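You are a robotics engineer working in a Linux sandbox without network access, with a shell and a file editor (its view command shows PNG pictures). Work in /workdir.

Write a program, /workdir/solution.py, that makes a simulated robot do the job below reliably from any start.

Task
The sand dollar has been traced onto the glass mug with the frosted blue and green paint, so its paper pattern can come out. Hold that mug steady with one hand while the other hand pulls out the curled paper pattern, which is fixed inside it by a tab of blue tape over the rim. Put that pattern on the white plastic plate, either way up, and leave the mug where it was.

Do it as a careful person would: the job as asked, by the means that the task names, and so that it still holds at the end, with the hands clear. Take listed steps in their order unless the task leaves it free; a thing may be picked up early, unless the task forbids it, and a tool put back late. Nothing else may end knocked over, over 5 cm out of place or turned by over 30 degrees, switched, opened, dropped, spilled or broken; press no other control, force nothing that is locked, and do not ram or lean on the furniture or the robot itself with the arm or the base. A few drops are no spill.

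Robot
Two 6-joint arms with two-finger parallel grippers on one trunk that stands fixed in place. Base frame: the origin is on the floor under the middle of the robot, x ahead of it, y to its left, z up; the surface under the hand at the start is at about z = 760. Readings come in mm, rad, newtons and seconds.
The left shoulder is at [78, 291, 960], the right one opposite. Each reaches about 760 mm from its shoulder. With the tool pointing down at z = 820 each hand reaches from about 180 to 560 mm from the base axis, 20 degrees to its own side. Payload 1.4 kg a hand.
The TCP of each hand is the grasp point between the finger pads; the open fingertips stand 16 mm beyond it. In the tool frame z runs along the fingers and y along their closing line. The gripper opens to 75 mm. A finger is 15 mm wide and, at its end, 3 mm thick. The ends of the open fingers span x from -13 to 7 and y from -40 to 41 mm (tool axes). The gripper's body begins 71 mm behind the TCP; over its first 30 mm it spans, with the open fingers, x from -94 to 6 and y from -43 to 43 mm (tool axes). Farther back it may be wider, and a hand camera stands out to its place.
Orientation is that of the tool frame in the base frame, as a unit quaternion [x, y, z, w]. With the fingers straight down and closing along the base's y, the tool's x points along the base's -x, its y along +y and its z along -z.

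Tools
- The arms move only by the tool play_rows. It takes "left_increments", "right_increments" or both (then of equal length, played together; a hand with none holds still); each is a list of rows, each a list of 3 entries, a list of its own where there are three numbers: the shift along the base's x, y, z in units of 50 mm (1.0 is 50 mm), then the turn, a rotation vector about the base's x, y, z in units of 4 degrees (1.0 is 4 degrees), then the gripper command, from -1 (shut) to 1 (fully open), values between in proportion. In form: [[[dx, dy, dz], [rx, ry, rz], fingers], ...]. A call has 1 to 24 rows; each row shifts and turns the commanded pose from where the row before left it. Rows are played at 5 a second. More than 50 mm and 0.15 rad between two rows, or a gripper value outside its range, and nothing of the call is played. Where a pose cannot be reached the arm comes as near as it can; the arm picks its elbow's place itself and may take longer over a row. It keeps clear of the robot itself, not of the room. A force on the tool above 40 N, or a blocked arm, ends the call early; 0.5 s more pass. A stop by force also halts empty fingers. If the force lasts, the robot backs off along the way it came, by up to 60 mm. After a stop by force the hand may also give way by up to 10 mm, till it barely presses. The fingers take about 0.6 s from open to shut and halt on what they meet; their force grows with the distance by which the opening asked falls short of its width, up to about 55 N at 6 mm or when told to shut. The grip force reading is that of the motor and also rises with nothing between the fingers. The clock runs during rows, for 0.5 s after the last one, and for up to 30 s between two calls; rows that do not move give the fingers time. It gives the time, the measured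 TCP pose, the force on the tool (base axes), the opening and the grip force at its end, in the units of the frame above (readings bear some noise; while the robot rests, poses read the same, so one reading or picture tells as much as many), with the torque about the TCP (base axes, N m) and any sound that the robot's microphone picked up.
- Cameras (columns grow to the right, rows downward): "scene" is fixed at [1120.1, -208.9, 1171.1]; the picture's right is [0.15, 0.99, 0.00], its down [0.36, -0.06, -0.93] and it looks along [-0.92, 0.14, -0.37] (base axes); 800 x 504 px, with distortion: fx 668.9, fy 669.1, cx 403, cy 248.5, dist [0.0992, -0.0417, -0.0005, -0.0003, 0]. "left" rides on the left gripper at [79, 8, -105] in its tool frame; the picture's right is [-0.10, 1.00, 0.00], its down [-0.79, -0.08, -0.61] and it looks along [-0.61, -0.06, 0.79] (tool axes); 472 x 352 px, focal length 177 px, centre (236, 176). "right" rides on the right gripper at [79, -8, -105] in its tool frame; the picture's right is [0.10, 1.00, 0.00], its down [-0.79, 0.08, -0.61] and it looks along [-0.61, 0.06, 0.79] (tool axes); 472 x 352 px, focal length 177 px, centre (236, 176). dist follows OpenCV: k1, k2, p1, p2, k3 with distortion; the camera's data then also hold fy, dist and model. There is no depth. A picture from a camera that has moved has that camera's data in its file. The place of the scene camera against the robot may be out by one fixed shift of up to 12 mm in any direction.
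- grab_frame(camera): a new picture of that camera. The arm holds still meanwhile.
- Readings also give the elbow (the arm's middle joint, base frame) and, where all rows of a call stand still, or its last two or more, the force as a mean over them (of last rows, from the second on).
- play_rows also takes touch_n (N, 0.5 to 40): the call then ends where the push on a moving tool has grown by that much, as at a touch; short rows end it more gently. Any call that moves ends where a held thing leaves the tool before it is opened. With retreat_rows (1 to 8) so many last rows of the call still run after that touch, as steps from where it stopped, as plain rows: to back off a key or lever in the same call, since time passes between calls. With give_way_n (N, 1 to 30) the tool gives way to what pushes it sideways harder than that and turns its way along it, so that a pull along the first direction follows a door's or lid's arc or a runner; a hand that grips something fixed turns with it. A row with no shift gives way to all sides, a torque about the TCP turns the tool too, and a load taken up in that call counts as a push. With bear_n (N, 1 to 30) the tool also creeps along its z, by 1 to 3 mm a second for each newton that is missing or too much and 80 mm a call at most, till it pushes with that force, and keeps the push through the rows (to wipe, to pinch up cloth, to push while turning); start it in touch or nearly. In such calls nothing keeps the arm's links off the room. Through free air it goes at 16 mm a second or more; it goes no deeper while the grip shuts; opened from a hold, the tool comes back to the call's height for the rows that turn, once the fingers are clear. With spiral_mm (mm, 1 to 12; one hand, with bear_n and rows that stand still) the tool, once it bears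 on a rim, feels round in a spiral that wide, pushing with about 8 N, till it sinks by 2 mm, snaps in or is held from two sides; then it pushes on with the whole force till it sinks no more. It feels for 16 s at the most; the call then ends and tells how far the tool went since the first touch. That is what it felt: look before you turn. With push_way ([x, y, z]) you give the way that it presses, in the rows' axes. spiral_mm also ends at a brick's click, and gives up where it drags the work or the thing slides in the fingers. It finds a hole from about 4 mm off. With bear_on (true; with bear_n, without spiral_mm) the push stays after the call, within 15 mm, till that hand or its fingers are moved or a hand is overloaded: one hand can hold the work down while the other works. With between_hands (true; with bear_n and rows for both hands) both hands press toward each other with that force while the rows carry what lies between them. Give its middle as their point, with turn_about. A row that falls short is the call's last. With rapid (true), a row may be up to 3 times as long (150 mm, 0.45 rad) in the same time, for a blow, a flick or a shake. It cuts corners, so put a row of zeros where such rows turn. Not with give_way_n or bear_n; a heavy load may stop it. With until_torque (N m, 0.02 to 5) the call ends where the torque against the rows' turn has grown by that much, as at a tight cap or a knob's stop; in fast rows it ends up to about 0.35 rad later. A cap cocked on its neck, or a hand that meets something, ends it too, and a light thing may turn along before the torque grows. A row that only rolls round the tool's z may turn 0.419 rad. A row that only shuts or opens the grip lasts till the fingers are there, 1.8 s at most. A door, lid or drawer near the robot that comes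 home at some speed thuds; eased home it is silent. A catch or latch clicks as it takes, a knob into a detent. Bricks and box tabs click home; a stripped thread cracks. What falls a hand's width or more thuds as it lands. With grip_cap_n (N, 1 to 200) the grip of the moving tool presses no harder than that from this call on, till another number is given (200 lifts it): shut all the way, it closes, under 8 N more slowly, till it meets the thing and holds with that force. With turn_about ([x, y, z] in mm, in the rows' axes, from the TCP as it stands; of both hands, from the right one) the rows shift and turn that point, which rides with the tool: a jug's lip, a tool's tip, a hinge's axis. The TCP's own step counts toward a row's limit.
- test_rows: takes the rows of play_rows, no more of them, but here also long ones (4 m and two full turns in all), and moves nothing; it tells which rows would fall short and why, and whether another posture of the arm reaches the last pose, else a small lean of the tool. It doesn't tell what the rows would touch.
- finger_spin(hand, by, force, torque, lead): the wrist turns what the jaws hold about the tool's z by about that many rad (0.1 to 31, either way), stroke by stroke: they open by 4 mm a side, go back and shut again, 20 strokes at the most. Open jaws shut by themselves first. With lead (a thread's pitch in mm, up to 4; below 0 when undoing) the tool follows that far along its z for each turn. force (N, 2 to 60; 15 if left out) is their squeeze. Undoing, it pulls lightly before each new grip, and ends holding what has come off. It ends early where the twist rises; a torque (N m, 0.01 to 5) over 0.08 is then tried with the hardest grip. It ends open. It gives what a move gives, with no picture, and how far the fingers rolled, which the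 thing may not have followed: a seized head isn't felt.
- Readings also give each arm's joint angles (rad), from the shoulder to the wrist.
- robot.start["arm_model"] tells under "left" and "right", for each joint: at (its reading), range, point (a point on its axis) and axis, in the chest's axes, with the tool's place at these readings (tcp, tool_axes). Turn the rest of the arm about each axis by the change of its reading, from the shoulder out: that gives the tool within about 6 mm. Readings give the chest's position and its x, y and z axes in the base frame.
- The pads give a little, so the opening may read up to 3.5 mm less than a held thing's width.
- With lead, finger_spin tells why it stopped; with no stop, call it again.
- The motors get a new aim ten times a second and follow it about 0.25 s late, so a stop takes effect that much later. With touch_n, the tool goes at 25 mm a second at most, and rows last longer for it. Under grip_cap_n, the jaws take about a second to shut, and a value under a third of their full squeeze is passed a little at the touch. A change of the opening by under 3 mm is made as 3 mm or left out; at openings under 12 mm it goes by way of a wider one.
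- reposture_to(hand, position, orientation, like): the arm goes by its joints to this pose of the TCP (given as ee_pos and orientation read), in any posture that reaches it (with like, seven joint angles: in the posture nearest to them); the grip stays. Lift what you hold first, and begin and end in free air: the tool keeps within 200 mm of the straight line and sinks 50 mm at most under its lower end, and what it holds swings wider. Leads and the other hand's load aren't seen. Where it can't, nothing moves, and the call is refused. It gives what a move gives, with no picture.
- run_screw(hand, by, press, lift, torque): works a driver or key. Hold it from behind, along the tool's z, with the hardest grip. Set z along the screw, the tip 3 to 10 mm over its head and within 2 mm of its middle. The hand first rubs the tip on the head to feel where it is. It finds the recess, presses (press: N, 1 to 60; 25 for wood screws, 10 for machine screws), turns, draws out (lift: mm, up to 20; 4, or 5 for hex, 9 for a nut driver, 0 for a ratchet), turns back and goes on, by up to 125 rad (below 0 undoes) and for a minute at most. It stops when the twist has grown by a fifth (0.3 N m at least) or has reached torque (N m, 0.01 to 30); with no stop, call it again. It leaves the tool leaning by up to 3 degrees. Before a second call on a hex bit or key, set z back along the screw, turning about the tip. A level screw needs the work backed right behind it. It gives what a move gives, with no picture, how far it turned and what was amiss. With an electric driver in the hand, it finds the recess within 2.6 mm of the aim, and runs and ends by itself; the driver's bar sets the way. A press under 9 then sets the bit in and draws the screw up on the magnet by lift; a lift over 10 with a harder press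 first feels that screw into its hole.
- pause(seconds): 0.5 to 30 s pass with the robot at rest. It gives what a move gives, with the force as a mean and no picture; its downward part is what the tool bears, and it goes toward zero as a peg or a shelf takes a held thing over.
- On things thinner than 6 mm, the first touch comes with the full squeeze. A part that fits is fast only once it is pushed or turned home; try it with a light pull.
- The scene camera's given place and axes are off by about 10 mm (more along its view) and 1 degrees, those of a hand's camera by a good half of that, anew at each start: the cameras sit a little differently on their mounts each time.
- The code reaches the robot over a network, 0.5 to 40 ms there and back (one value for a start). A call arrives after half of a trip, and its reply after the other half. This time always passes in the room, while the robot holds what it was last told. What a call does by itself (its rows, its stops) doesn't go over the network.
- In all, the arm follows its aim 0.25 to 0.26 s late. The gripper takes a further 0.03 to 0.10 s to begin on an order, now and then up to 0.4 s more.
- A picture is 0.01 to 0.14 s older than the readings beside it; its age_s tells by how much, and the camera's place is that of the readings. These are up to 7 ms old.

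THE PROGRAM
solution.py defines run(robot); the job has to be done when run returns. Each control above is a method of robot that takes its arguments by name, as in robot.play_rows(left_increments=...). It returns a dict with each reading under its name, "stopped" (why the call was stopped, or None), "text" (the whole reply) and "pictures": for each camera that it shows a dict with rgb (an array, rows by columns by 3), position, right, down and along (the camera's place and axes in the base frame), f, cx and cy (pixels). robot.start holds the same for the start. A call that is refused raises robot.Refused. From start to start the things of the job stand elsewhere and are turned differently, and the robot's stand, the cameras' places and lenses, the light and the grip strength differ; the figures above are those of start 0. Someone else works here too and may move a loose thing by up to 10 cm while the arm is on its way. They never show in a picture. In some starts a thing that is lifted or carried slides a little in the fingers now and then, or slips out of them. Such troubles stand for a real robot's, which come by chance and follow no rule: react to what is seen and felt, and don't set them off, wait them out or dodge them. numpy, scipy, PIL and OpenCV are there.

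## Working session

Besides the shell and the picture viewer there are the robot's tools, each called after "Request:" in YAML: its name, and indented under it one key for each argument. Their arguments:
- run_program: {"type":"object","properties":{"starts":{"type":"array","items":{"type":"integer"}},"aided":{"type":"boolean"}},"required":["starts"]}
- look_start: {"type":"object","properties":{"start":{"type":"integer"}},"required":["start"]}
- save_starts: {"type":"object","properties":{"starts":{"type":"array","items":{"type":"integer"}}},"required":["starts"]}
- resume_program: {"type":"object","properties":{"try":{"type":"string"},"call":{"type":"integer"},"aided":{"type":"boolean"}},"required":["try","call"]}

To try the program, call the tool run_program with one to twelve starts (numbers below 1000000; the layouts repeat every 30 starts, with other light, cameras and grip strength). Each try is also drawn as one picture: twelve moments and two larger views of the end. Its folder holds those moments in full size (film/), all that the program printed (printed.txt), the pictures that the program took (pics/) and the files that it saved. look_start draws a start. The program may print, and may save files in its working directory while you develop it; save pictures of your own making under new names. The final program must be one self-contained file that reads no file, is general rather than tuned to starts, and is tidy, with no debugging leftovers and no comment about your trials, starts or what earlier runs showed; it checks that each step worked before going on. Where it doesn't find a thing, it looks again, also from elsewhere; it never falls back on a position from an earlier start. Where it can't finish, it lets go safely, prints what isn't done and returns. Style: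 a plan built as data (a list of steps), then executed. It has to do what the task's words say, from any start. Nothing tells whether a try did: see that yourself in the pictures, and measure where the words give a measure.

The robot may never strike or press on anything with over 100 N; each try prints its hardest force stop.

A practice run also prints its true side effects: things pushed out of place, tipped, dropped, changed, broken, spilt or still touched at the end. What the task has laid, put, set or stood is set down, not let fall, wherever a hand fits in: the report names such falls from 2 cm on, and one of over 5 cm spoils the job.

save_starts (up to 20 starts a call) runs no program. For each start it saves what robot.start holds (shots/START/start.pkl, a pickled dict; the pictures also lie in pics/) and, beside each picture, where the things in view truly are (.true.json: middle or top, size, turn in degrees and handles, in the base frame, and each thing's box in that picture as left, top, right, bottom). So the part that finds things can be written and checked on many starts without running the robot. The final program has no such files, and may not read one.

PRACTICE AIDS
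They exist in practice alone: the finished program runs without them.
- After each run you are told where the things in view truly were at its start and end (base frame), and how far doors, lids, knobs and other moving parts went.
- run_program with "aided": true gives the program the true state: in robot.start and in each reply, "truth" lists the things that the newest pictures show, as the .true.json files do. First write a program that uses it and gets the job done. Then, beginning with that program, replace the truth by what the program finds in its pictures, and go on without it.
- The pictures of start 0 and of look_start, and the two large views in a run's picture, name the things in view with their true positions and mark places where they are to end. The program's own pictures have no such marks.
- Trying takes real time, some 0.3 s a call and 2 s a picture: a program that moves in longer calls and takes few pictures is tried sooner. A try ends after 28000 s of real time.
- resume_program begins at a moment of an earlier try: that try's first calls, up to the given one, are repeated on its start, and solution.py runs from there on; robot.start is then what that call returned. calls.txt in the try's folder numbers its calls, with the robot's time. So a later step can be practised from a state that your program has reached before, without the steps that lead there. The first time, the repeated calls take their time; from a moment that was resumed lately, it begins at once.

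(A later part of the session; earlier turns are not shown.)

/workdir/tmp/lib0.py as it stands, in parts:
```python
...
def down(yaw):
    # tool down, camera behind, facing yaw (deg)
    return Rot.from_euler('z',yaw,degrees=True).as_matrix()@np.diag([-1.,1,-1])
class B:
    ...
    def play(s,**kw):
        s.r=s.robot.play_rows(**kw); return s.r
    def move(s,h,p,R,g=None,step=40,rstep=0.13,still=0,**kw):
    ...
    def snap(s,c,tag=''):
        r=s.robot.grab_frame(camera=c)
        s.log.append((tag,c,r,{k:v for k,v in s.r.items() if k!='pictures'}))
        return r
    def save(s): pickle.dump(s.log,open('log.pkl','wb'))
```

View /workdir/tmp/left_all.png

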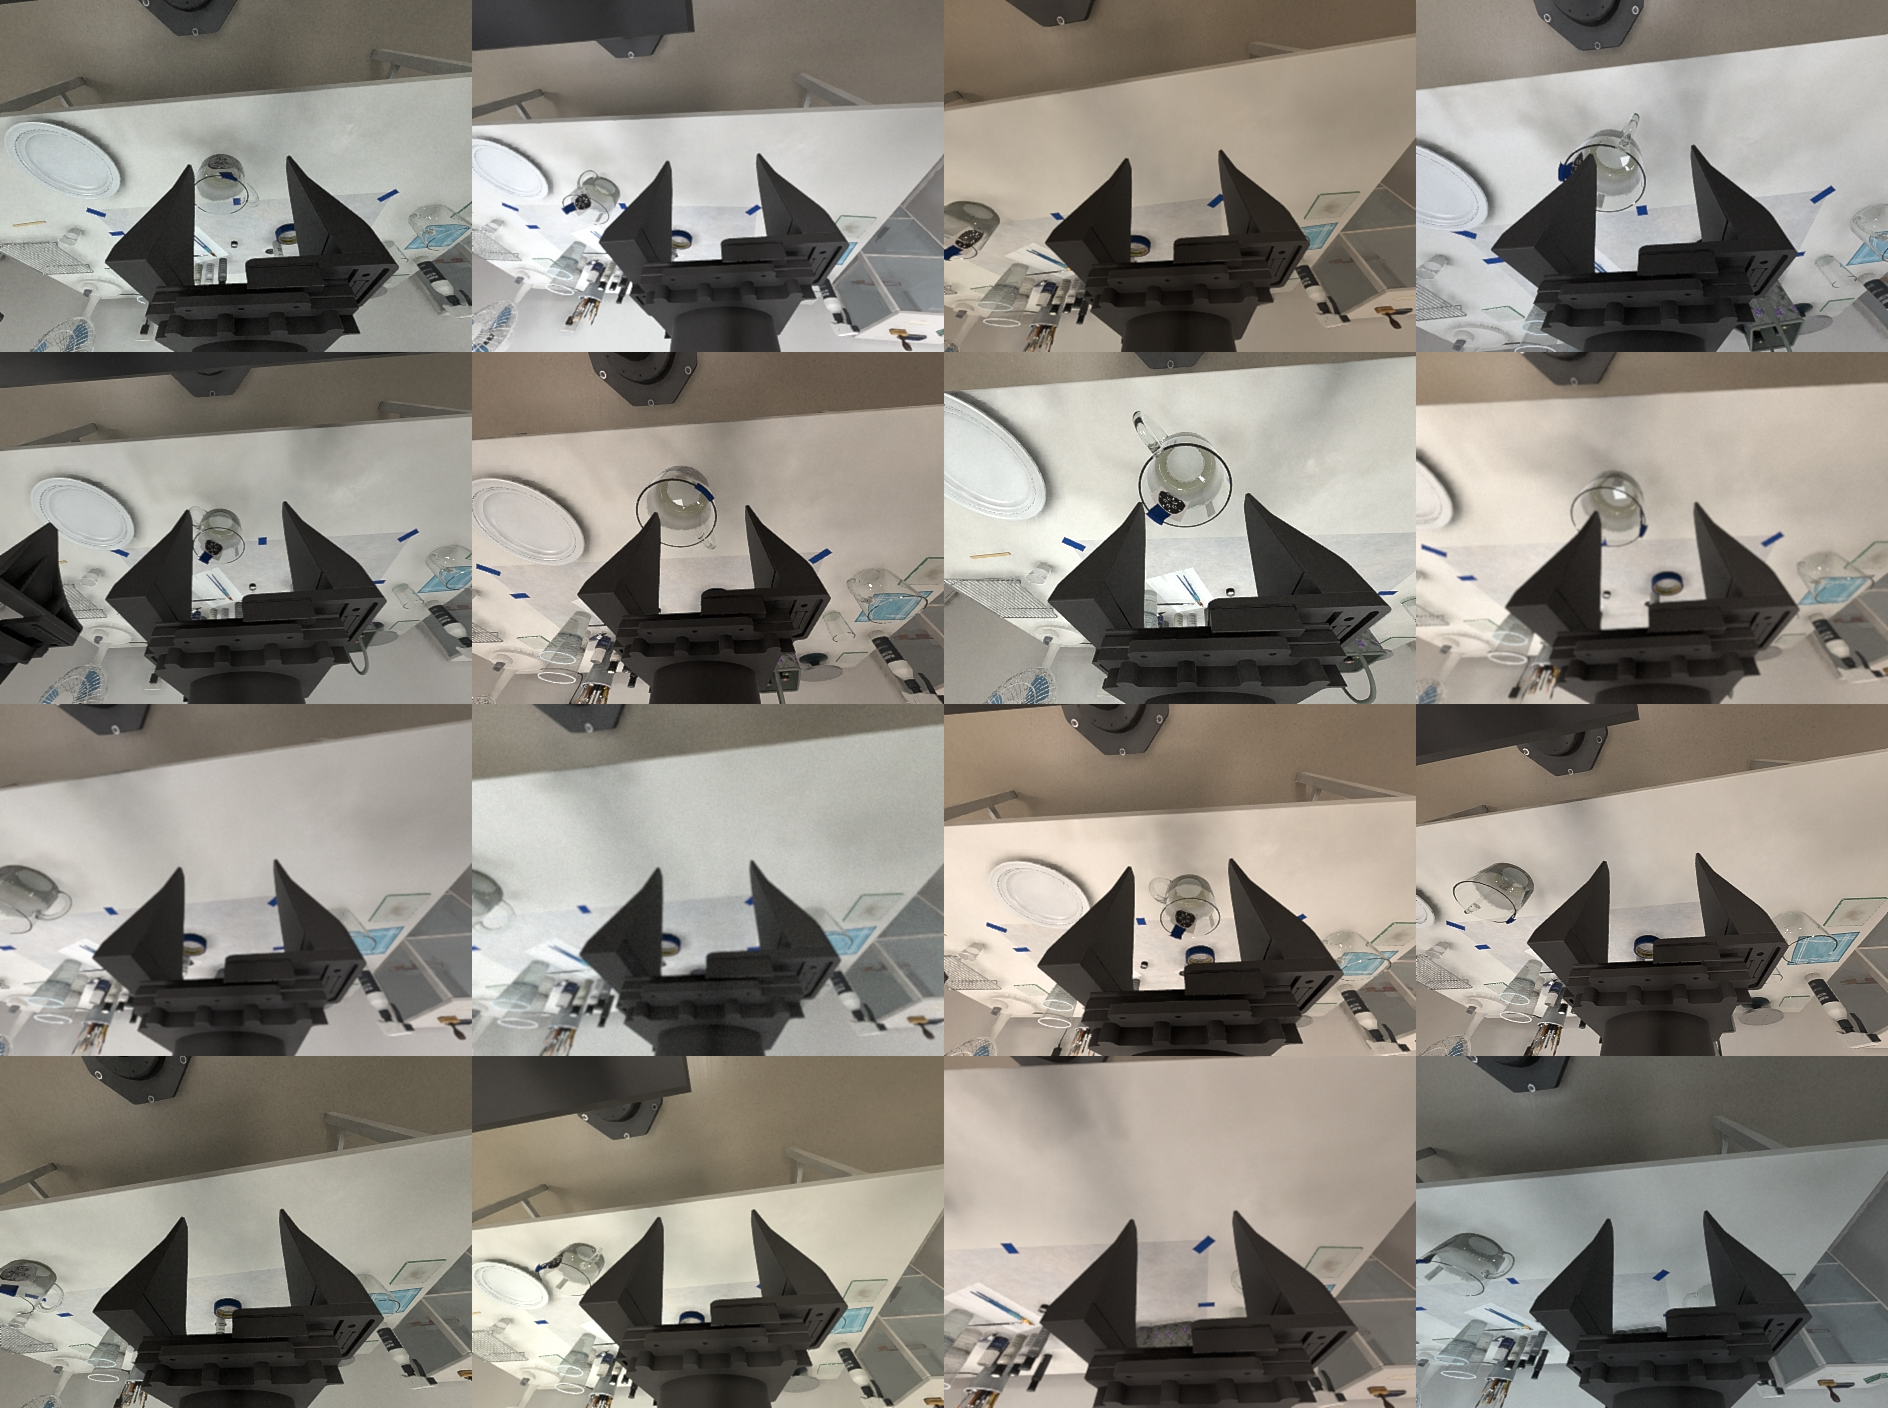

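View /workdir/tmp/mean.png

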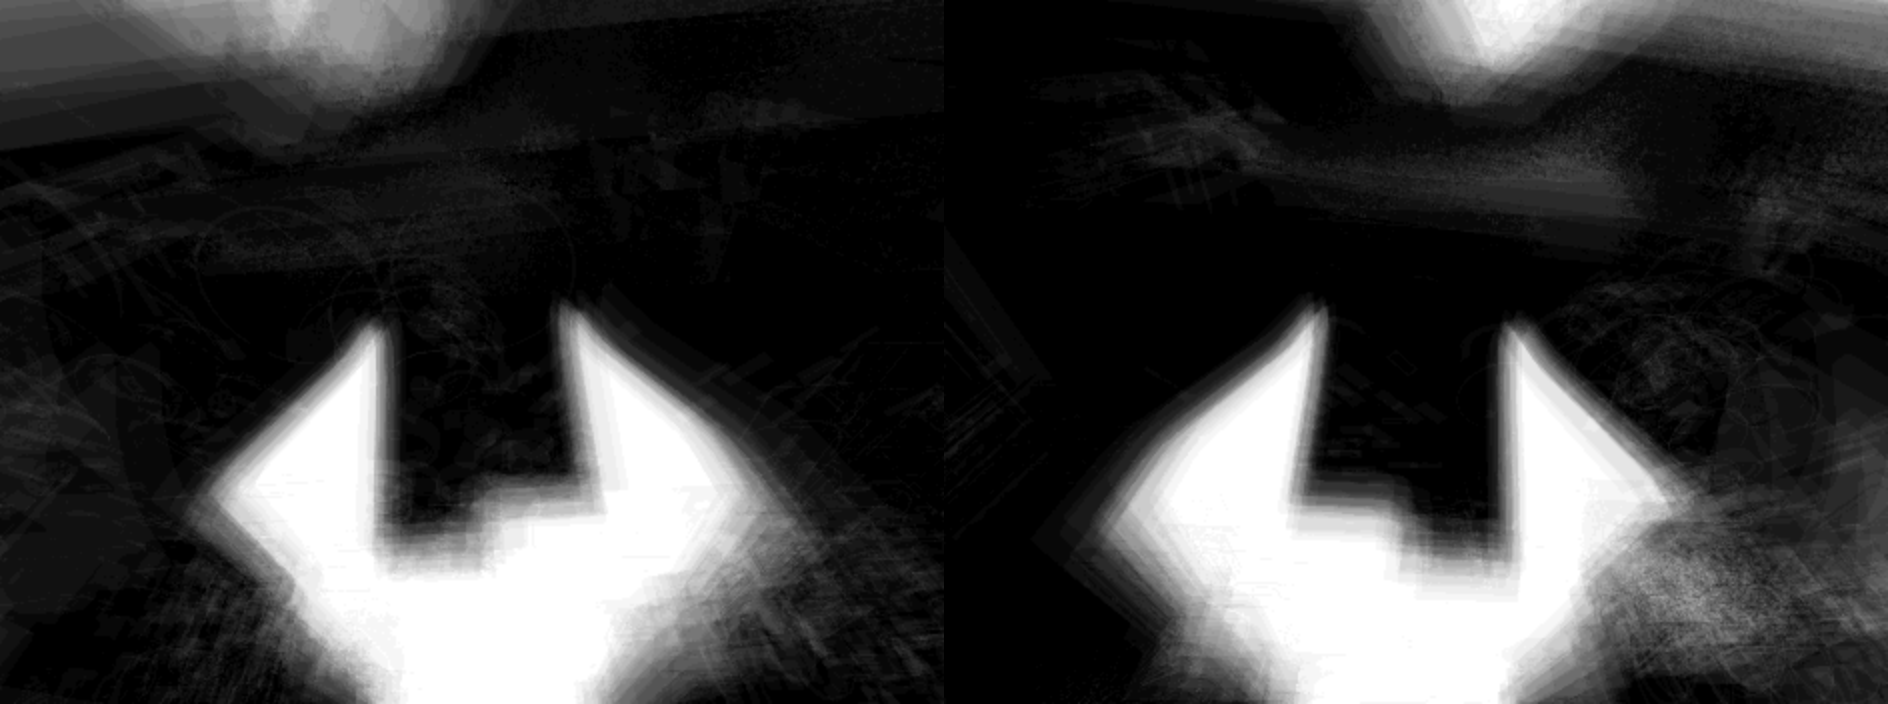

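```bash
cd /workdir; cat tmp/lib0.py > solution.py; cat >> solution.py <<'E'
def run(robot):
    b=B(robot)
    tilt=Rot.from_euler('y',20,degrees=True).as_matrix()
    b.move('right',[330,-420,960],down(0))
    b.move('left',[330,420,960],down(0))
    b.move('right',[400,-420,880],down(0))
    b.move('left',[400,420,880],down(0))
    for g in [1,0.4,-0.2,-0.7,-1]:
        row=[[[0,0,0],[0,0,0],g]]*4
        b.play(left_increments=row,right_increments=row)
        print(g,b.r['left_width'],b.r['right_width'],b.r['left_grip_force'])
        b.snap('left',f'{g}'); b.snap('right',f'{g}')
    b.save()
E
```

```text
(no output)
```

Request:
run_program:
  starts: [0,1,4,6]
  aided: true

```text
start 0: the program ran to its end; ended at 14 s after 19 calls; force stops 0; side effects: none; picture: runs/004_start0/film.png
truly, at the start (base frame, mm): painted glass mug middle [465.0, 138.0, 807.0], turned -123.0 degrees; taped pattern middle [412.0, 130.0, 822.0], turned -123.0 degrees; plastic plate middle [413.0, -216.0, 769.0], turned -47.0 degrees
truly, at the end (base frame, mm): painted glass mug middle [465.0, 138.0, 807.0], turned -123.0 degrees; taped pattern middle [412.0, 130.0, 822.0], turned -123.0 degrees; plastic plate middle [413.0, -216.0, 769.0], turned -47.0 degrees; stirring stick middle [620.0, -500.0, 761.0], turned -84.0 degrees; mixing cup middle [670.0, -385.0, 780.0], turned -90.0 degrees; masking tape roll middle [741.0, 309.0, 772.0], turned -65.0 degrees; blank glass mug middle [663.0, 681.0, 807.0], turned 70.0 degrees
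right t 2.2 err [-3.5  0.1  1.4] [-0.3  0.5 -0.1] F [-3.7, 2.1, -2.3] w 75.0 q [-0.363, 0.237, 0.0, 1.634, 1.274, 1.58, -0.361] []
left t 4.1 err [-3.4  0.5  1.1] [0.6 0.3 0.2] F [-6.6, -2.4, -3.6] w 75.0 q [-0.365, 0.236, 0.0, 1.635, 1.271, 1.583, -0.36] []
right t 5.2 err [-2.1 -2.   2.8] [-0.3  0.2  0.1] F [-6.7, 0.4, -1.3] w 75.0 q [-0.305, 0.545, 0.0, 1.518, 1.079, 1.578, -0.307] []
left t 6.3 err [-3.4  2.9  1.9] [0.3 0.2 0. ] F [-6.3, -1.2, -1.0] w 75.0 q [-0.311, 0.543, 0.0, 1.524, 1.077, 1.576, -0.311] []
1 75.0 75.0 0.0
0.4 53.0 53.0 0.0
-0.2 30.1 30.1 0.1
-0.7 11.0 11.0 0.2
-1 0.0 0.0 43.2

start 1: the program ran to its end; ended at 14 s after 19 calls; force stops 0; side effects: none; picture: runs/004_start1/film.png
truly, at the start (base frame, mm): painted glass mug middle [472.0, 133.0, 807.0], turned -12.0 degrees; taped pattern middle [499.0, 87.0, 822.0], turned -12.0 degrees; plastic plate middle [432.0, -132.0, 769.0], turned -140.0 degrees
truly, at the end (base frame, mm): painted glass mug middle [472.0, 133.0, 807.0], turned -12.0 degrees; taped pattern middle [499.0, 87.0, 822.0], turned -12.0 degrees; plastic plate middle [432.0, -132.0, 769.0], turned -140.0 degrees; stirring stick middle [620.0, -500.0, 761.0], turned -84.0 degrees; mixing cup middle [670.0, -385.0, 780.0], turned -90.0 degrees; masking tape roll middle [741.0, 309.0, 772.0], turned -65.0 degrees; blank glass mug middle [663.0, 681.0, 807.0], turned 70.0 degrees; primer cap middle [808.0, 271.0, 841.0], turned -6.0 degrees; primer bottle middle [808.0, 271.0, 803.0], turned -6.0 degrees
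right t 2.2 err [-5.3  1.8  2.4] [-0.6  0.5 -0.2] F [-5.3, 2.6, -2.5] w 74.9 q [-0.36, 0.229, 0.0, 1.641, 1.276, 1.583, -0.356] []
left t 3.3 err [-1.3  1.6  2.1] [0.3 0.1 0. ] F [-5.1, -0.7, -3.6] w 74.9 q [-0.368, 0.244, 0.0, 1.621, 1.276, 1.576, -0.368] []
right t 4.5 err [-4.4 -1.   4.7] [-0.6  0.3  0.1] F [-7.5, 2.7, -0.9] w 74.9 q [-0.304, 0.536, 0.0, 1.525, 1.084, 1.583, -0.305] []
left t 5.6 err [-3.9  1.8  1.8] [0.3 0.  0. ] F [-3.7, -1.4, -0.4] w 74.9 q [-0.309, 0.536, 0.0, 1.534, 1.07, 1.574, -0.309] []
1 74.9 74.9 0.1
0.4 52.8 52.8 0.0
-0.2 30.0 30.0 0.1
-0.7 11.0 11.0 0.1
-1 0.0 0.0 41.2

start 4: the program ran to its end; ended at 14 s after 19 calls; force stops 0; side effects: none; picture: runs/004_start4/film.png
truly, at the start (base frame, mm): painted glass mug middle [431.0, 29.0, 807.0], turned 35.0 degrees; taped pattern middle [483.0, 17.0, 822.0], turned 35.0 degrees; plastic plate middle [408.0, -276.0, 769.0], turned 106.0 degrees; mixing cup middle [620.0, -385.0, 780.0], turned -90.0 degrees
truly, at the end (base frame, mm): painted glass mug middle [431.0, 29.0, 807.0], turned 35.0 degrees; taped pattern middle [483.0, 17.0, 822.0], turned 35.0 degrees; plastic plate middle [408.0, -276.0, 769.0], turned 106.0 degrees; stirring stick middle [570.0, -500.0, 761.0], turned -84.0 degrees; mixing cup middle [620.0, -385.0, 780.0], turned -90.0 degrees; masking tape roll middle [691.0, 309.0, 772.0], turned -65.0 degrees; blank glass mug middle [613.0, 681.0, 807.0], turned 70.0 degrees; primer bottle middle [758.0, 271.0, 803.0], turned -6.0 degrees; drying rack middle [770.0, -590.0, 770.0], turned -90.0 degrees
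right t 2.0 err [-3.8  2.5 -0.1] [0.1 0.3 0. ] F [-5.3, 3.3, -1.5] w 75.0 q [-0.361, 0.236, 0.0, 1.642, 1.271, 1.573, -0.361] []
left t 4.3 err [-2.9 -0.7  0.1] [0.2 0.2 0.1] F [-5.7, -2.4, -2.7] w 75.0 q [-0.365, 0.237, 0.0, 1.639, 1.269, 1.574, -0.363] []
right t 5.5 err [-3.5 -0.1  0.6] [0.  0.3 0.1] F [-7.4, 0.5, -0.3] w 75.0 q [-0.305, 0.543, 0.0, 1.529, 1.075, 1.573, -0.307] []
left t 6.6 err [-2.8  2.3  3. ] [ 0.2  0.1 -0.1] F [-5.3, -2.0, -1.3] w 75.0 q [-0.309, 0.541, 0.0, 1.524, 1.077, 1.574, -0.311] []
1 75.0 75.0 0.1
0.4 52.9 52.9 0.1
-0.2 30.0 30.0 0.1
-0.7 10.9 10.9 0.1
-1 0.0 0.0 45.2

start 6: the program ran to its end; ended at 14 s after 19 calls; force stops 0; side effects: none; picture: runs/004_start6/film.png
truly, at the start (base frame, mm): painted glass mug middle [342.0, 41.0, 807.0], turned 32.0 degrees; taped pattern middle [393.0, 26.0, 822.0], turned 32.0 degrees; plastic plate middle [346.0, -288.0, 769.0], turned -104.0 degrees; mixing cup middle [620.0, -335.0, 780.0], turned -90.0 degrees; stirring stick middle [570.0, -450.0, 761.0], turned -84.0 degrees
truly, at the end (base frame, mm): painted glass mug middle [342.0, 41.0, 807.0], turned 32.0 degrees; taped pattern middle [393.0, 26.0, 822.0], turned 32.0 degrees; plastic plate middle [346.0, -288.0, 769.0], turned -104.0 degrees; stirring stick middle [570.0, -450.0, 761.0], turned -84.0 degrees; mixing cup middle [620.0, -335.0, 780.0], turned -90.0 degrees; masking tape roll middle [691.0, 359.0, 772.0], turned -65.0 degrees; blank glass mug middle [613.0, 731.0, 807.0], turned 70.0 degrees; drying rack middle [770.0, -540.0, 770.0], turned -90.0 degrees; upturned paint cap middle [745.0, 171.0, 768.0], turned -70.0 degrees
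right t 1.6 err [-4.3 -3.8 -2. ] [-0.3  0.7 -0.5] F [-4.1, 1.9, -0.8] w 75.0 q [-0.377, 0.246, 0.0, 1.637, 1.269, 1.58, -0.37] []
left t 3.9 err [-1.3 -1.6 -1.1] [0.1 0.  0.1] F [-5.0, -2.6, -2.3] w 75.0 q [-0.361, 0.239, 0.0, 1.641, 1.26, 1.573, -0.36] []
right t 5.1 err [-3.3 -4.6  2.6] [-0.3  0.3  0. ] F [-8.5, 2.5, -0.9] w 75.0 q [-0.312, 0.546, 0.0, 1.517, 1.08, 1.578, -0.312] []
left t 6.2 err [-5.1  3.7  3.4] [ 0.   0.3 -0.3] F [-5.8, -2.6, -0.6] w 75.0 q [-0.314, 0.541, 0.0, 1.522, 1.086, 1.573, -0.319] []
1 75.0 75.0 0.1
0.4 53.1 53.1 0.1
-0.2 30.0 30.0 0.0
-0.7 11.1 11.1 0.1
-1 0.0 0.0 44.8
```

```bash
cd /workdir; cat > tmp/f.py <<'E'
import pickle,sys,numpy as np,cv2
L=pickle.load(open('runs/004_start0/log.pkl','rb'))
ims=[cv2.resize(r['pictures'][c]['rgb'][120:330,80:420],None,fx=2.3,fy=2.3,interpolation=cv2.INTER_CUBIC) for tag,c,r,rd in L]
ims=[(255*(i/255.)**0.6).astype(np.uint8) for i in ims]
cv2.imwrite('tmp/z.png',np.vstack([np.hstack(ims[i:i+2]) for i in (0,4,8)])[:,:,::-1])
a=cv2.imread('shots/4/pics/000_scene.png')[0:220,180:480]; b=cv2.imread('shots/3/pics/000_scene.png')[0:220,280:580]
c=cv2.imread('shots/2/pics/000_scene.png')[60:280,150:450]; d=cv2.imread('shots/1/pics/000_scene.png')[0:220,160:460]
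im=np.vstack([np.hstack([a,b]),np.hstack([c,d])]); im=(255*(im/255.)**0.6).astype(np.uint8)
cv2.imwrite('tmp/z2.png',cv2.resize(im,None,fx=2.5,fy=2.5,interpolation=cv2.INTER_CUBIC))
E
python3 tmp/f.py
```

```text
(no output)
```

View /workdir/tmp/z.png

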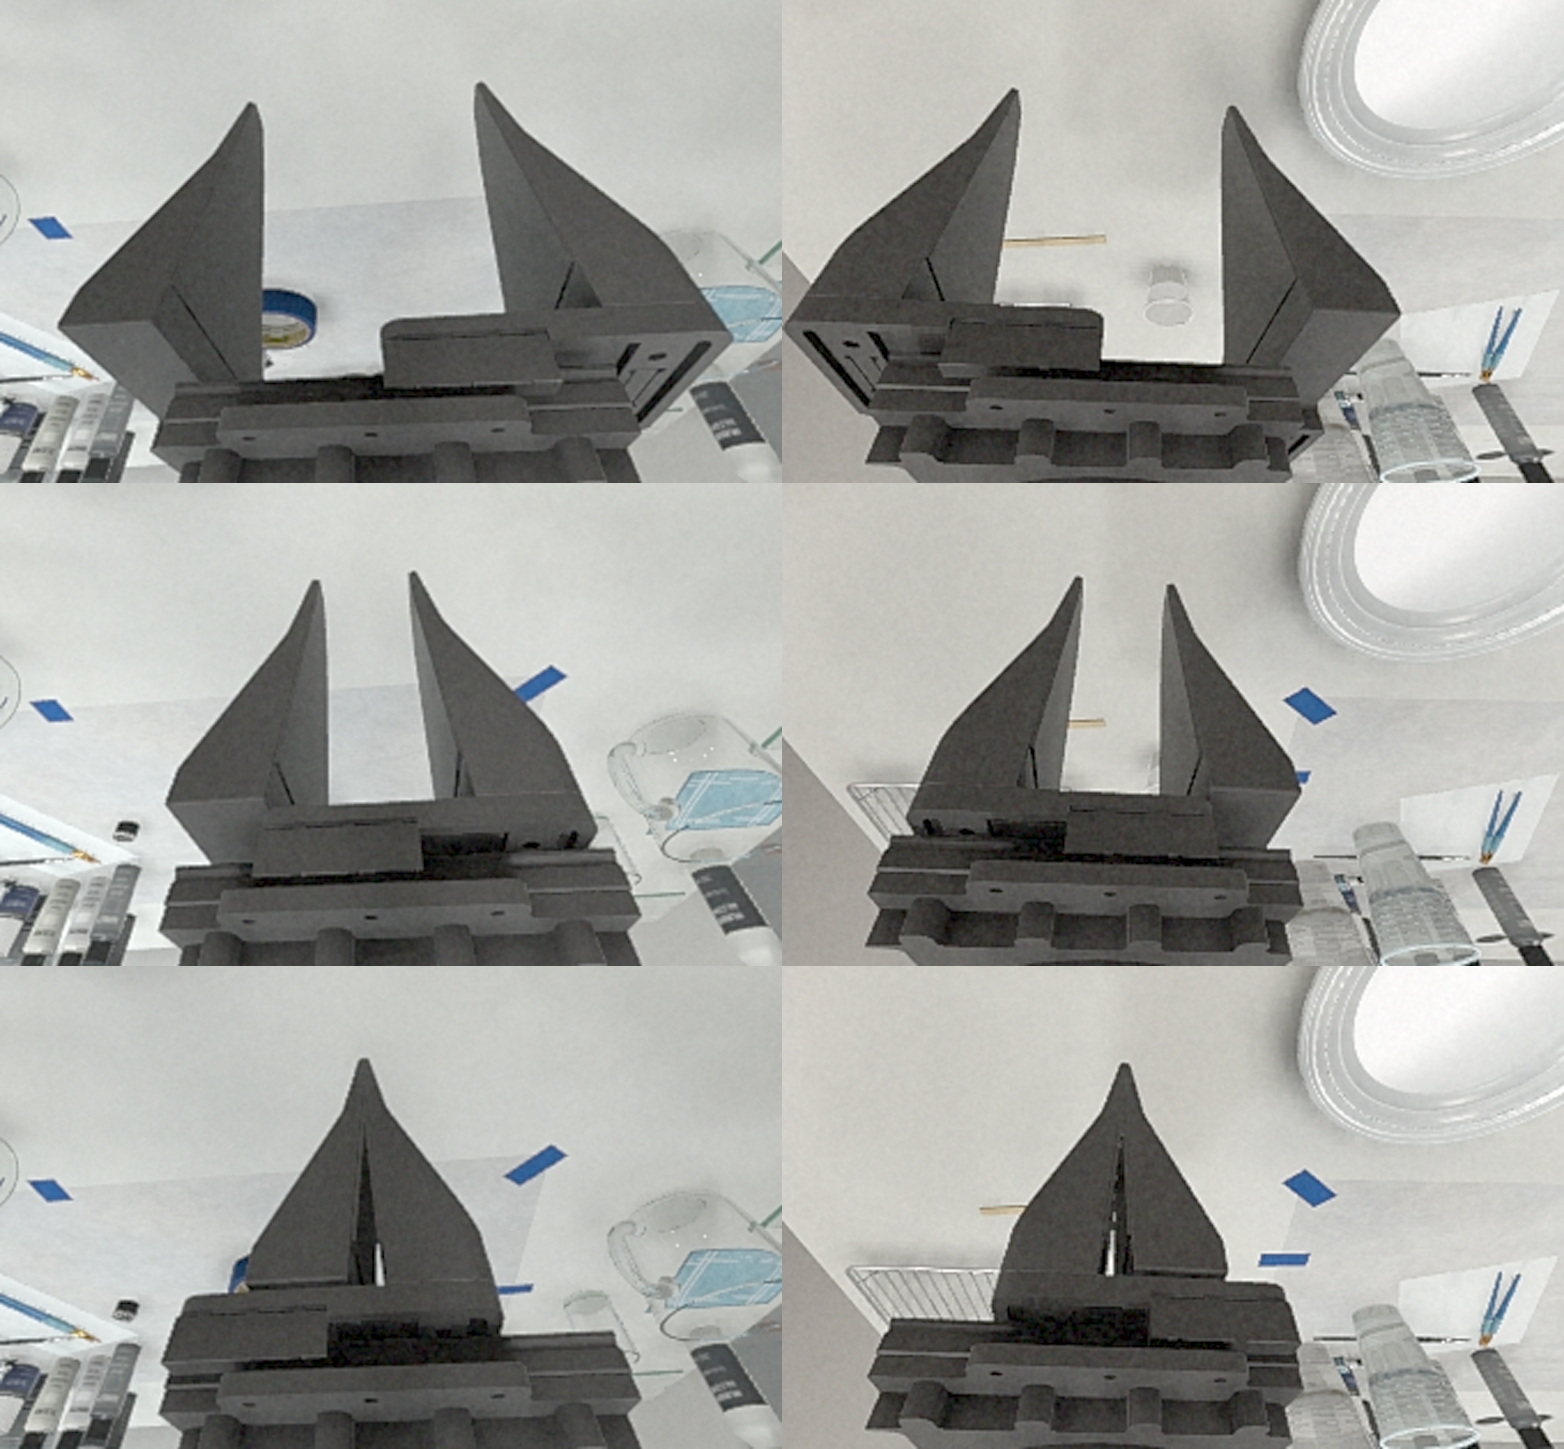

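View /workdir/tmp/z2.png

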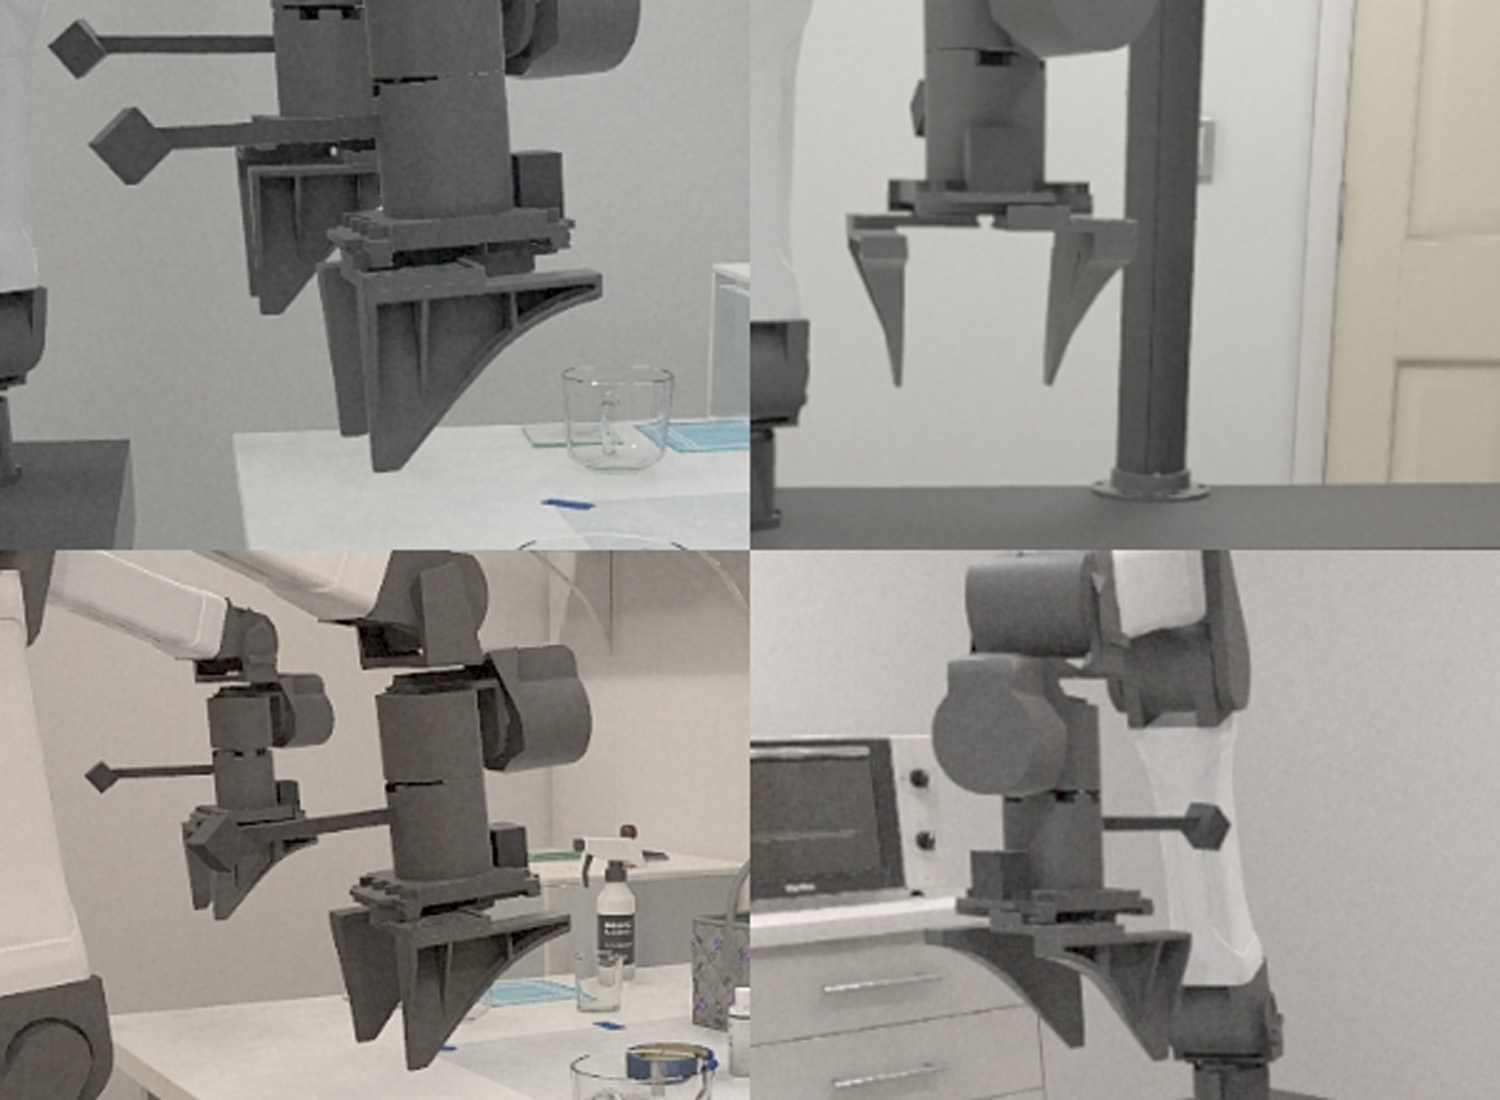

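```bash
cd /workdir; cat > tmp/g.py <<'E'
import pickle,numpy as np
from scipy.spatial.transform import Rotation as Rot
np.set_printoptions(precision=2,suppress=True,linewidth=150)
for s in (0,1,5,17):
  d=pickle.load(open(f'shots/{s}/start.pkl','rb'))
  for h in ('left','right'):
    m=d['arm_model'][h]
    P=np.array(m['point']+[m['tcp']],float); A=np.array(m['axis']); R=np.array(m['tool_axes']).T
    q0=np.array([0,0,0,np.pi/2,np.pi/2,np.pi/2,0])
    for j in range(6,-1,-1):
        if j==2: continue
        Q=Rot.from_rotvec(A[j]/np.linalg.norm(A[j])*(q0[j]-m['at'][j])).as_matrix()
        P[j+1:]=(P[j+1:]-P[j])@Q.T+P[j]; A[j+1:]=A[j+1:]@Q.T; R=Q@R
    if s==0: print(h,P,A,R,sep='\n')
    else: print(P[-1],P[4])
E
python3 tmp/g.py
```

```text
left
[[ 60.   300.   -40.9 ]
 [ 79.99 299.98   0.  ]
 [ 79.99 299.98   0.  ]
 [ 79.97 299.95 264.05]
 [325.04 299.99 324.04]
 [364.51 300.01 250.08]
 [325.01 300.07 214.74]
 [281.   300.06  83.71]]
[[ 0.  0. -1.]
 [-0.  1.  0.]
 [ 0.  0.  0.]
 [-0.  1.  0.]
 [-0.  1.  0.]
 [ 1.  0.  0.]
 [-0. -0.  1.]]
[[-1. -0.  0.]
 [-0.  1.  0.]
 [-0.  0. -1.]]
right
[[  60.   -300.    -40.9 ]
 [  80.03 -300.      0.  ]
 [  80.03 -300.      0.  ]
 [  79.99 -299.93  264.  ]
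 [ 324.98 -299.95  323.98]
 [ 364.46 -299.98  250.07]
 [ 325.03 -300.02  214.68]
 [ 280.97 -299.99   83.69]]
[[ 0.  0.  1.]
 [-0.  1.  0.]
 [ 0.  0.  0.]
 [-0.  1.  0.]
 [-0.  1. -0.]
 [-1. -0. -0.]
 [ 0.  0. -1.]]
[[-1.  0.  0.]
 [ 0.  1.  0.]
 [-0.  0. -1.]]
[281.06 299.94  83.69] [325.01 299.96 323.97]
[ 281.   -300.01   83.68] [ 325.   -299.93  324.01]
[281.05 300.01  83.76] [325.01 299.98 324.06]
[ 281.   -300.01   83.76] [ 325.04 -299.98  323.98]
[280.98 299.91  83.7 ] [325.04 300.   323.97]
[ 280.97 -300.02   83.67] [ 324.98 -299.94  324.  ]
```

```bash
cd /workdir; cat > tmp/kin.py <<'E'
import numpy as np, math
from scipy.spatial.transform import Rotation as Rot
SIDE={'left':1.,'right':-1.}
def arm(hand,p,R):
    """joint angles and joint places for TCP pose; returns None when out of reach"""
    W=p-44*R[:,0]-166.3*R[:,2]
    base=np.array([60.,300*SIDE[hand],960.])
    az=math.atan2(W[1]-base[1],W[0]-base[0])
    u=np.array([math.cos(az),math.sin(az),0]); v=np.array([-u[1],u[0],0]); up=np.array([0,0,1.])
    z=R[:,2]
    th=math.atan2(z@u,z[2])%(2*math.pi); a=math.asin(np.clip(z@v,-1,1))
    d=math.sin(th)*u+math.cos(th)*up
    x0=math.cos(th)*u-math.sin(th)*up
    roll=math.atan2(np.cross(x0,R[:,0])@z,x0@R[:,0])
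    J5=W-74*d; S=base+20*u
    r,h=(J5-S)@u,J5[2]-S[2]; L=math.hypot(r,h); F=math.hypot(245,60)
    c=(L*L-264**2-F*F)/(2*264*F)
    if abs(c)>1: return None
    bend=math.acos(c)
    q2=math.atan2(r,h)-math.atan2(F*math.sin(bend),264+F*math.cos(bend))
    q4=bend+math.atan2(60,245)
    q5=th-q2-q4
    E=S+264*(math.sin(q2)*u+math.cos(q2)*up)
    return dict(q=np.array([az,q2,q4,q5,a,roll]),S=S,E=E,J5=J5,W=W,u=u,v=v,d=d,x0=x0,L=L)
if __name__=='__main__':
    import pickle
    L=pickle.load(open('runs/003_start0/log.pkl','rb'))
    for tag,c,r,rd in L[1:]:
        p=np.array(rd['left_ee_pos']);R=Rot.from_quat(rd['left_orientation']).as_matrix()
        k=arm('left',p,R); print(np.round(k['q'],3),rd['left_joint angles'],np.round(k['E']),rd['left_elbow'])
    # min tilt needed vs distance
    for dist in range(400,800,25):
        out=[]
        for roll in (0,45,90):
          for t in range(0,91,2):
            R=Rot.from_euler('y',-t,degrees=True).as_matrix()@Rot.from_euler('z',roll,degrees=True).as_matrix()@np.diag([-1.,1,-1])
            k=arm('left',np.array([60.+dist,300,865]),R)
            if k and abs(k['q'][3])<1.45 and k['L']<505: out.append(t);break
          else: out.append(None)
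        print(dist,out)
E
python3 tmp/kin.py
```

```text
[-3.900e-01  8.680e-01  7.220e-01  1.534e+00  1.000e-03 -3.940e-01] [0.391, 0.869, 0.0, 0.721, 1.534, 1.573, 0.394] [ 265.  216. 1131.] [265.1, 216.0, 1129.9]
[-3.900e-01  8.680e-01  7.220e-01  1.534e+00  1.000e-03 -3.940e-01] [0.391, 0.869, 0.0, 0.721, 1.534, 1.573, 0.394] [ 265.  216. 1131.] [265.1, 216.0, 1129.9]
[-3.740e-01  1.000e+00  5.980e-01  1.535e+00  1.000e-03 -3.780e-01] [0.375, 1.0, 0.0, 0.597, 1.536, 1.573, 0.379] [ 285.  211. 1103.] [285.0, 211.1, 1103.0]
[-3.740e-01  1.000e+00  5.980e-01  1.535e+00  1.000e-03 -3.780e-01] [0.375, 1.0, 0.0, 0.597, 1.536, 1.573, 0.379] [ 285.  211. 1103.] [285.0, 211.1, 1103.0]
[-0.374  1.026  0.555  1.55   0.002 -0.376] [0.374, 1.023, 0.0, 0.562, 1.546, 1.573, 0.377] [ 289.  210. 1097.] [287.9, 210.0, 1097.9]
[-0.374  1.026  0.555  1.55   0.002 -0.376] [0.374, 1.023, 0.0, 0.562, 1.546, 1.573, 0.377] [ 289.  210. 1097.] [287.9, 210.0, 1097.9]
[-0.521  0.936  0.761  1.45  -0.007  0.253] [0.52, 0.937, 0.0, 0.759, 1.45, 1.566, -0.253] [ 262.  184. 1116.] [262.1, 184.0, 1116.0]
[-0.643  0.724  1.134  1.294 -0.011  0.916] [0.644, 0.723, 0.0, 1.134, 1.293, 1.56, -0.915] [ 216.  183. 1158.] [215.7, 183.0, 1158.0]
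[-0.643  0.724  1.134  1.294 -0.011  0.916] [0.644, 0.723, 0.0, 1.134, 1.293, 1.56, -0.915] [ 216.  183. 1158.] [215.7, 183.0, 1158.0]
[-0.59   0.633  1.283  1.232 -0.009  0.974] [0.59, 0.634, 0.0, 1.281, 1.232, 1.562, -0.974] [ 206.  202. 1173.] [206.0, 202.1, 1173.0]
[-0.59   0.633  1.283  1.232 -0.009  0.974] [0.59, 0.634, 0.0, 1.281, 1.232, 1.562, -0.974] [ 206.  202. 1173.] [206.0, 202.1, 1173.0]
[-0.65   0.474  1.527  1.151 -0.008  1.607] [0.651, 0.473, 0.0, 1.529, 1.15, 1.564, -1.606] [ 172.  215. 1195.] [172.0, 215.1, 1195.1]
[-0.572  0.478  1.522  1.157 -0.007  1.689] [0.572, 0.476, 0.0, 1.525, 1.154, 1.564, -1.689] [ 179.  223. 1194.] [179.1, 224.0, 1194.9]
[-0.282  0.644  1.263  1.234  0.003 -1.059] [0.283, 0.646, 0.0, 1.262, 1.236, 1.574, 1.059] [ 232.  250. 1171.] [232.1, 250.1, 1171.0]
[-0.311  0.5    1.486  1.161  0.006 -1.531] [0.311, 0.499, 0.0, 1.487, 1.159, 1.578, 1.532] [ 200.  255. 1192.] [198.7, 255.0, 1192.1]
400 [0, 0, 0]
425 [0, 0, 0]
450 [0, 0, 0]
475 [4, 2, 0]
500 [10, 8, 0]
525 [16, 14, 6]
550 [22, 20, 12]
575 [28, 26, 18]
600 [34, 30, 24]
625 [40, 36, 30]
650 [46, 42, 36]
675 [52, 50, 42]
700 [58, 56, 50]
725 [68, 64, 58]
750 [78, 78, 72]
775 [None, None, None]
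```

```bash
cd /workdir; cat > tmp/cal.py <<'E'
import pickle,numpy as np,cv2,glob
from scipy.spatial.transform import Rotation as Rot
from scipy.optimize import least_squares
from scipy.ndimage import map_coordinates
np.set_printoptions(precision=2,suppress=True,linewidth=150)
data=[]
def add(key,h,pic,rd):
    p=np.array(rd[h+'_ee_pos']);R=Rot.from_quat(rd[h+'_orientation']).as_matrix()
    C=R.T@(pic['position']-p); A=R.T@np.array([pic['right'],pic['down'],pic['along']]).T
    data.append(dict(key=key,h=h,g=pic['rgb'].astype(np.float32).mean(2),rgb=pic['rgb'],C=C,A=A,w=rd[h+'_width'],f=pic['f']))
for s in range(30):
    d=pickle.load(open(f'shots/{s}/start.pkl','rb'))
    for h in ('left','right'): add((s,h),h,d['pictures'][h],d)
for s in (0,1,4,6):
    for tag,c,r,rd in pickle.load(open(f'runs/004_start{s}/log.pkl','rb')):
        if float(tag)>-0.5: add((s,c),c,r['pictures'][c],rd)
NOM={}
for h in ('left','right'):
    C=np.mean([d['C'] for d in data if d['h']==h],0); A=np.mean([d['A'] for d in data if d['h']==h],0)
    A=Rot.from_matrix(A).as_matrix(); NOM[h]=(C,A); print(h,C,np.round(A.T,4).tolist(),np.std([d['C'] for d in data if d['h']==h],0),set(d['f'] for d in data))
def proj(P,h,x):
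    C,A=NOM[h]; A=Rot.from_rotvec(x[3:6]).as_matrix()@A
    Q=(P-C-x[:3])@A
    return Q[...,:2]/Q[...,2:]*177.3+[235.5,175.5]
def apex(d):
    g=d['g']; w=d['w']; out=[]
    for sg in (-1,1):
        uv=proj(np.array([5.5,sg*(w/2+1.5),16]),d['h'],np.zeros(6))
        x0,y0=int(uv[0])-16,int(uv[1])-22
        roi=g[y0:y0+70,x0:x0+33]
        lo=np.percentile(roi,8); hi=np.percentile(roi[:20],60)
        m=(roi<(lo+hi)/2).astype(np.uint8)
        n,lab,st,_=cv2.connectedComponentsWithStats(m); k=1+np.argmax(st[1:,4])
        ys,xs=np.nonzero(lab==k); t=ys.min()
        out.append([x0+xs[ys<=t+1].mean(),y0+t-0.3])
    return np.array(out)
if __name__=='__main__':
    X={}
    for d in data:
        a=apex(d); P=np.array([[5.5,sg*(d['w']/2+1.5),16] for sg in (-1,1)])
        r=least_squares(lambda x:(proj(P,d['h'],np.r_[x,0,0,0])-a).ravel(),np.zeros(3))
        d['x']=np.r_[r.x,0,0,0]; d['res']=np.abs(r.fun).max()
        print(d['key'],d['w'],r.x,round(d['res'],2))
    ok=[d for d in data[:60] if d['res']<1.2]
    print(len(ok),np.mean([d['x'] for d in ok],0),np.std([d['x'] for d in ok],0))
    pickle.dump([(d['x'],d['res']) for d in data],open('tmp/apex.pkl','wb'))
E
python3 tmp/cal.py | tail -50
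```

```text
(17, 'right') 75.0 [ 3.86 -6.28  0.45] 0.05
(18, 'left') 74.9 [-5.2  -3.52  2.8 ] 0.16
(18, 'right') 74.9 [-2.89 -1.7   0.76] 0.71
(19, 'left') 75.1 [-3.29  0.5   7.76] 0.18
(19, 'right') 75.1 [0.97 2.74 1.14] 0.42
(20, 'left') 75.0 [ 0.5  -5.21  6.21] 0.18
(20, 'right') 75.0 [-0.49  3.24 -0.16] 0.13
(21, 'left') 75.1 [ -0.56  -9.15 -23.64] 7.48
(21, 'right') 75.1 [ 1.25 -0.01  4.62] 0.39
(22, 'left') 75.0 [ 1.69 -8.35 -2.65] 0.04
(22, 'right') 75.0 [-0.14 -5.81 -2.95] 0.46
(23, 'left') 75.1 [ 5.26 -1.25 -6.46] 0.14
(23, 'right') 75.1 [-9.68 -5.2  12.89] 2.19
(24, 'left') 75.0 [-7.93 -3.39  0.26] 14.16
(24, 'right') 75.0 [-6.78  0.73  7.62] 0.04
(25, 'left') 75.0 [ 3.42  1.74 -6.34] 0.41
(25, 'right') 75.0 [-1.3  -1.1  -3.36] 0.41
(26, 'left') 75.1 [-2.79 -2.94  8.19] 0.69
(26, 'right') 75.1 [ 3.26  0.45 -1.3 ] 0.48
(27, 'left') 75.0 [-5.83 -9.26  4.87] 0.08
(27, 'right') 75.0 [-0.59  3.09  2.2 ] 0.35
(28, 'left') 75.0 [1.4  3.12 3.54] 0.08
(28, 'right') 75.0 [2.79 6.17 0.28] 0.48
(29, 'left') 75.0 [-2.06  0.2  -0.1 ] 0.69
(29, 'right') 75.0 [-3.92  3.22 -4.45] 0.31
(0, 'left') 75.0 [ 0.88 -2.5   5.21] 0.14
(0, 'right') 75.0 [ 6.31  5.44 -1.54] 0.12
(0, 'left') 53.0 [ 1.34 -2.49  4.44] 0.05
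(0, 'right') 53.0 [ 6.26  5.58 -1.49] 0.21
(0, 'left') 30.1 [ 0.35 -2.67  5.96] 0.23
(0, 'right') 30.1 [ 6.68  5.53 -2.17] 0.36
(1, 'left') 74.9 [ 6.09 -4.07 -7.36] 0.18
(1, 'right') 74.9 [  6.02  -0.4  -10.53] 0.28
(1, 'left') 52.8 [ 5.88 -4.21 -7.04] 0.26
(1, 'right') 52.8 [  6.23  -0.22 -10.89] 0.2
(1, 'left') 30.0 [ 5.96 -4.1  -6.42] 0.13
(1, 'right') 30.0 [  5.86  -0.33 -10.35] 0.1
(4, 'left') 75.0 [-1.27 -0.57 -1.34] 0.37
(4, 'right') 75.0 [-0.36 -1.52  2.58] 0.37
(4, 'left') 52.9 [-1.95 -0.7  -0.98] 0.02
(4, 'right') 52.9 [-0.32 -1.4   1.77] 0.04
(4, 'left') 30.0 [-1.78 -0.67 -0.53] 0.26
(4, 'right') 30.0 [-2.34 -1.6   5.63] 0.3
(6, 'left') 75.0 [14.55 -4.04 -5.69] 19.89
(6, 'right') 75.0 [-5.53 -4.38  7.57] 0.11
(6, 'left') 53.1 [ 24.15  -3.22 -19.83] 19.52
(6, 'right') 53.1 [-5.18 -4.3   7.67] 0.15
(6, 'left') 30.0 [ 39.24  -3.73 -43.68] 19.28
(6, 'right') 30.0 [-5.22 -4.27  7.69] 0.15
57 [-0.28 -0.08  0.39  0.    0.    0.  ] [4.29 3.66 7.99 0.   0.   0.  ]
```

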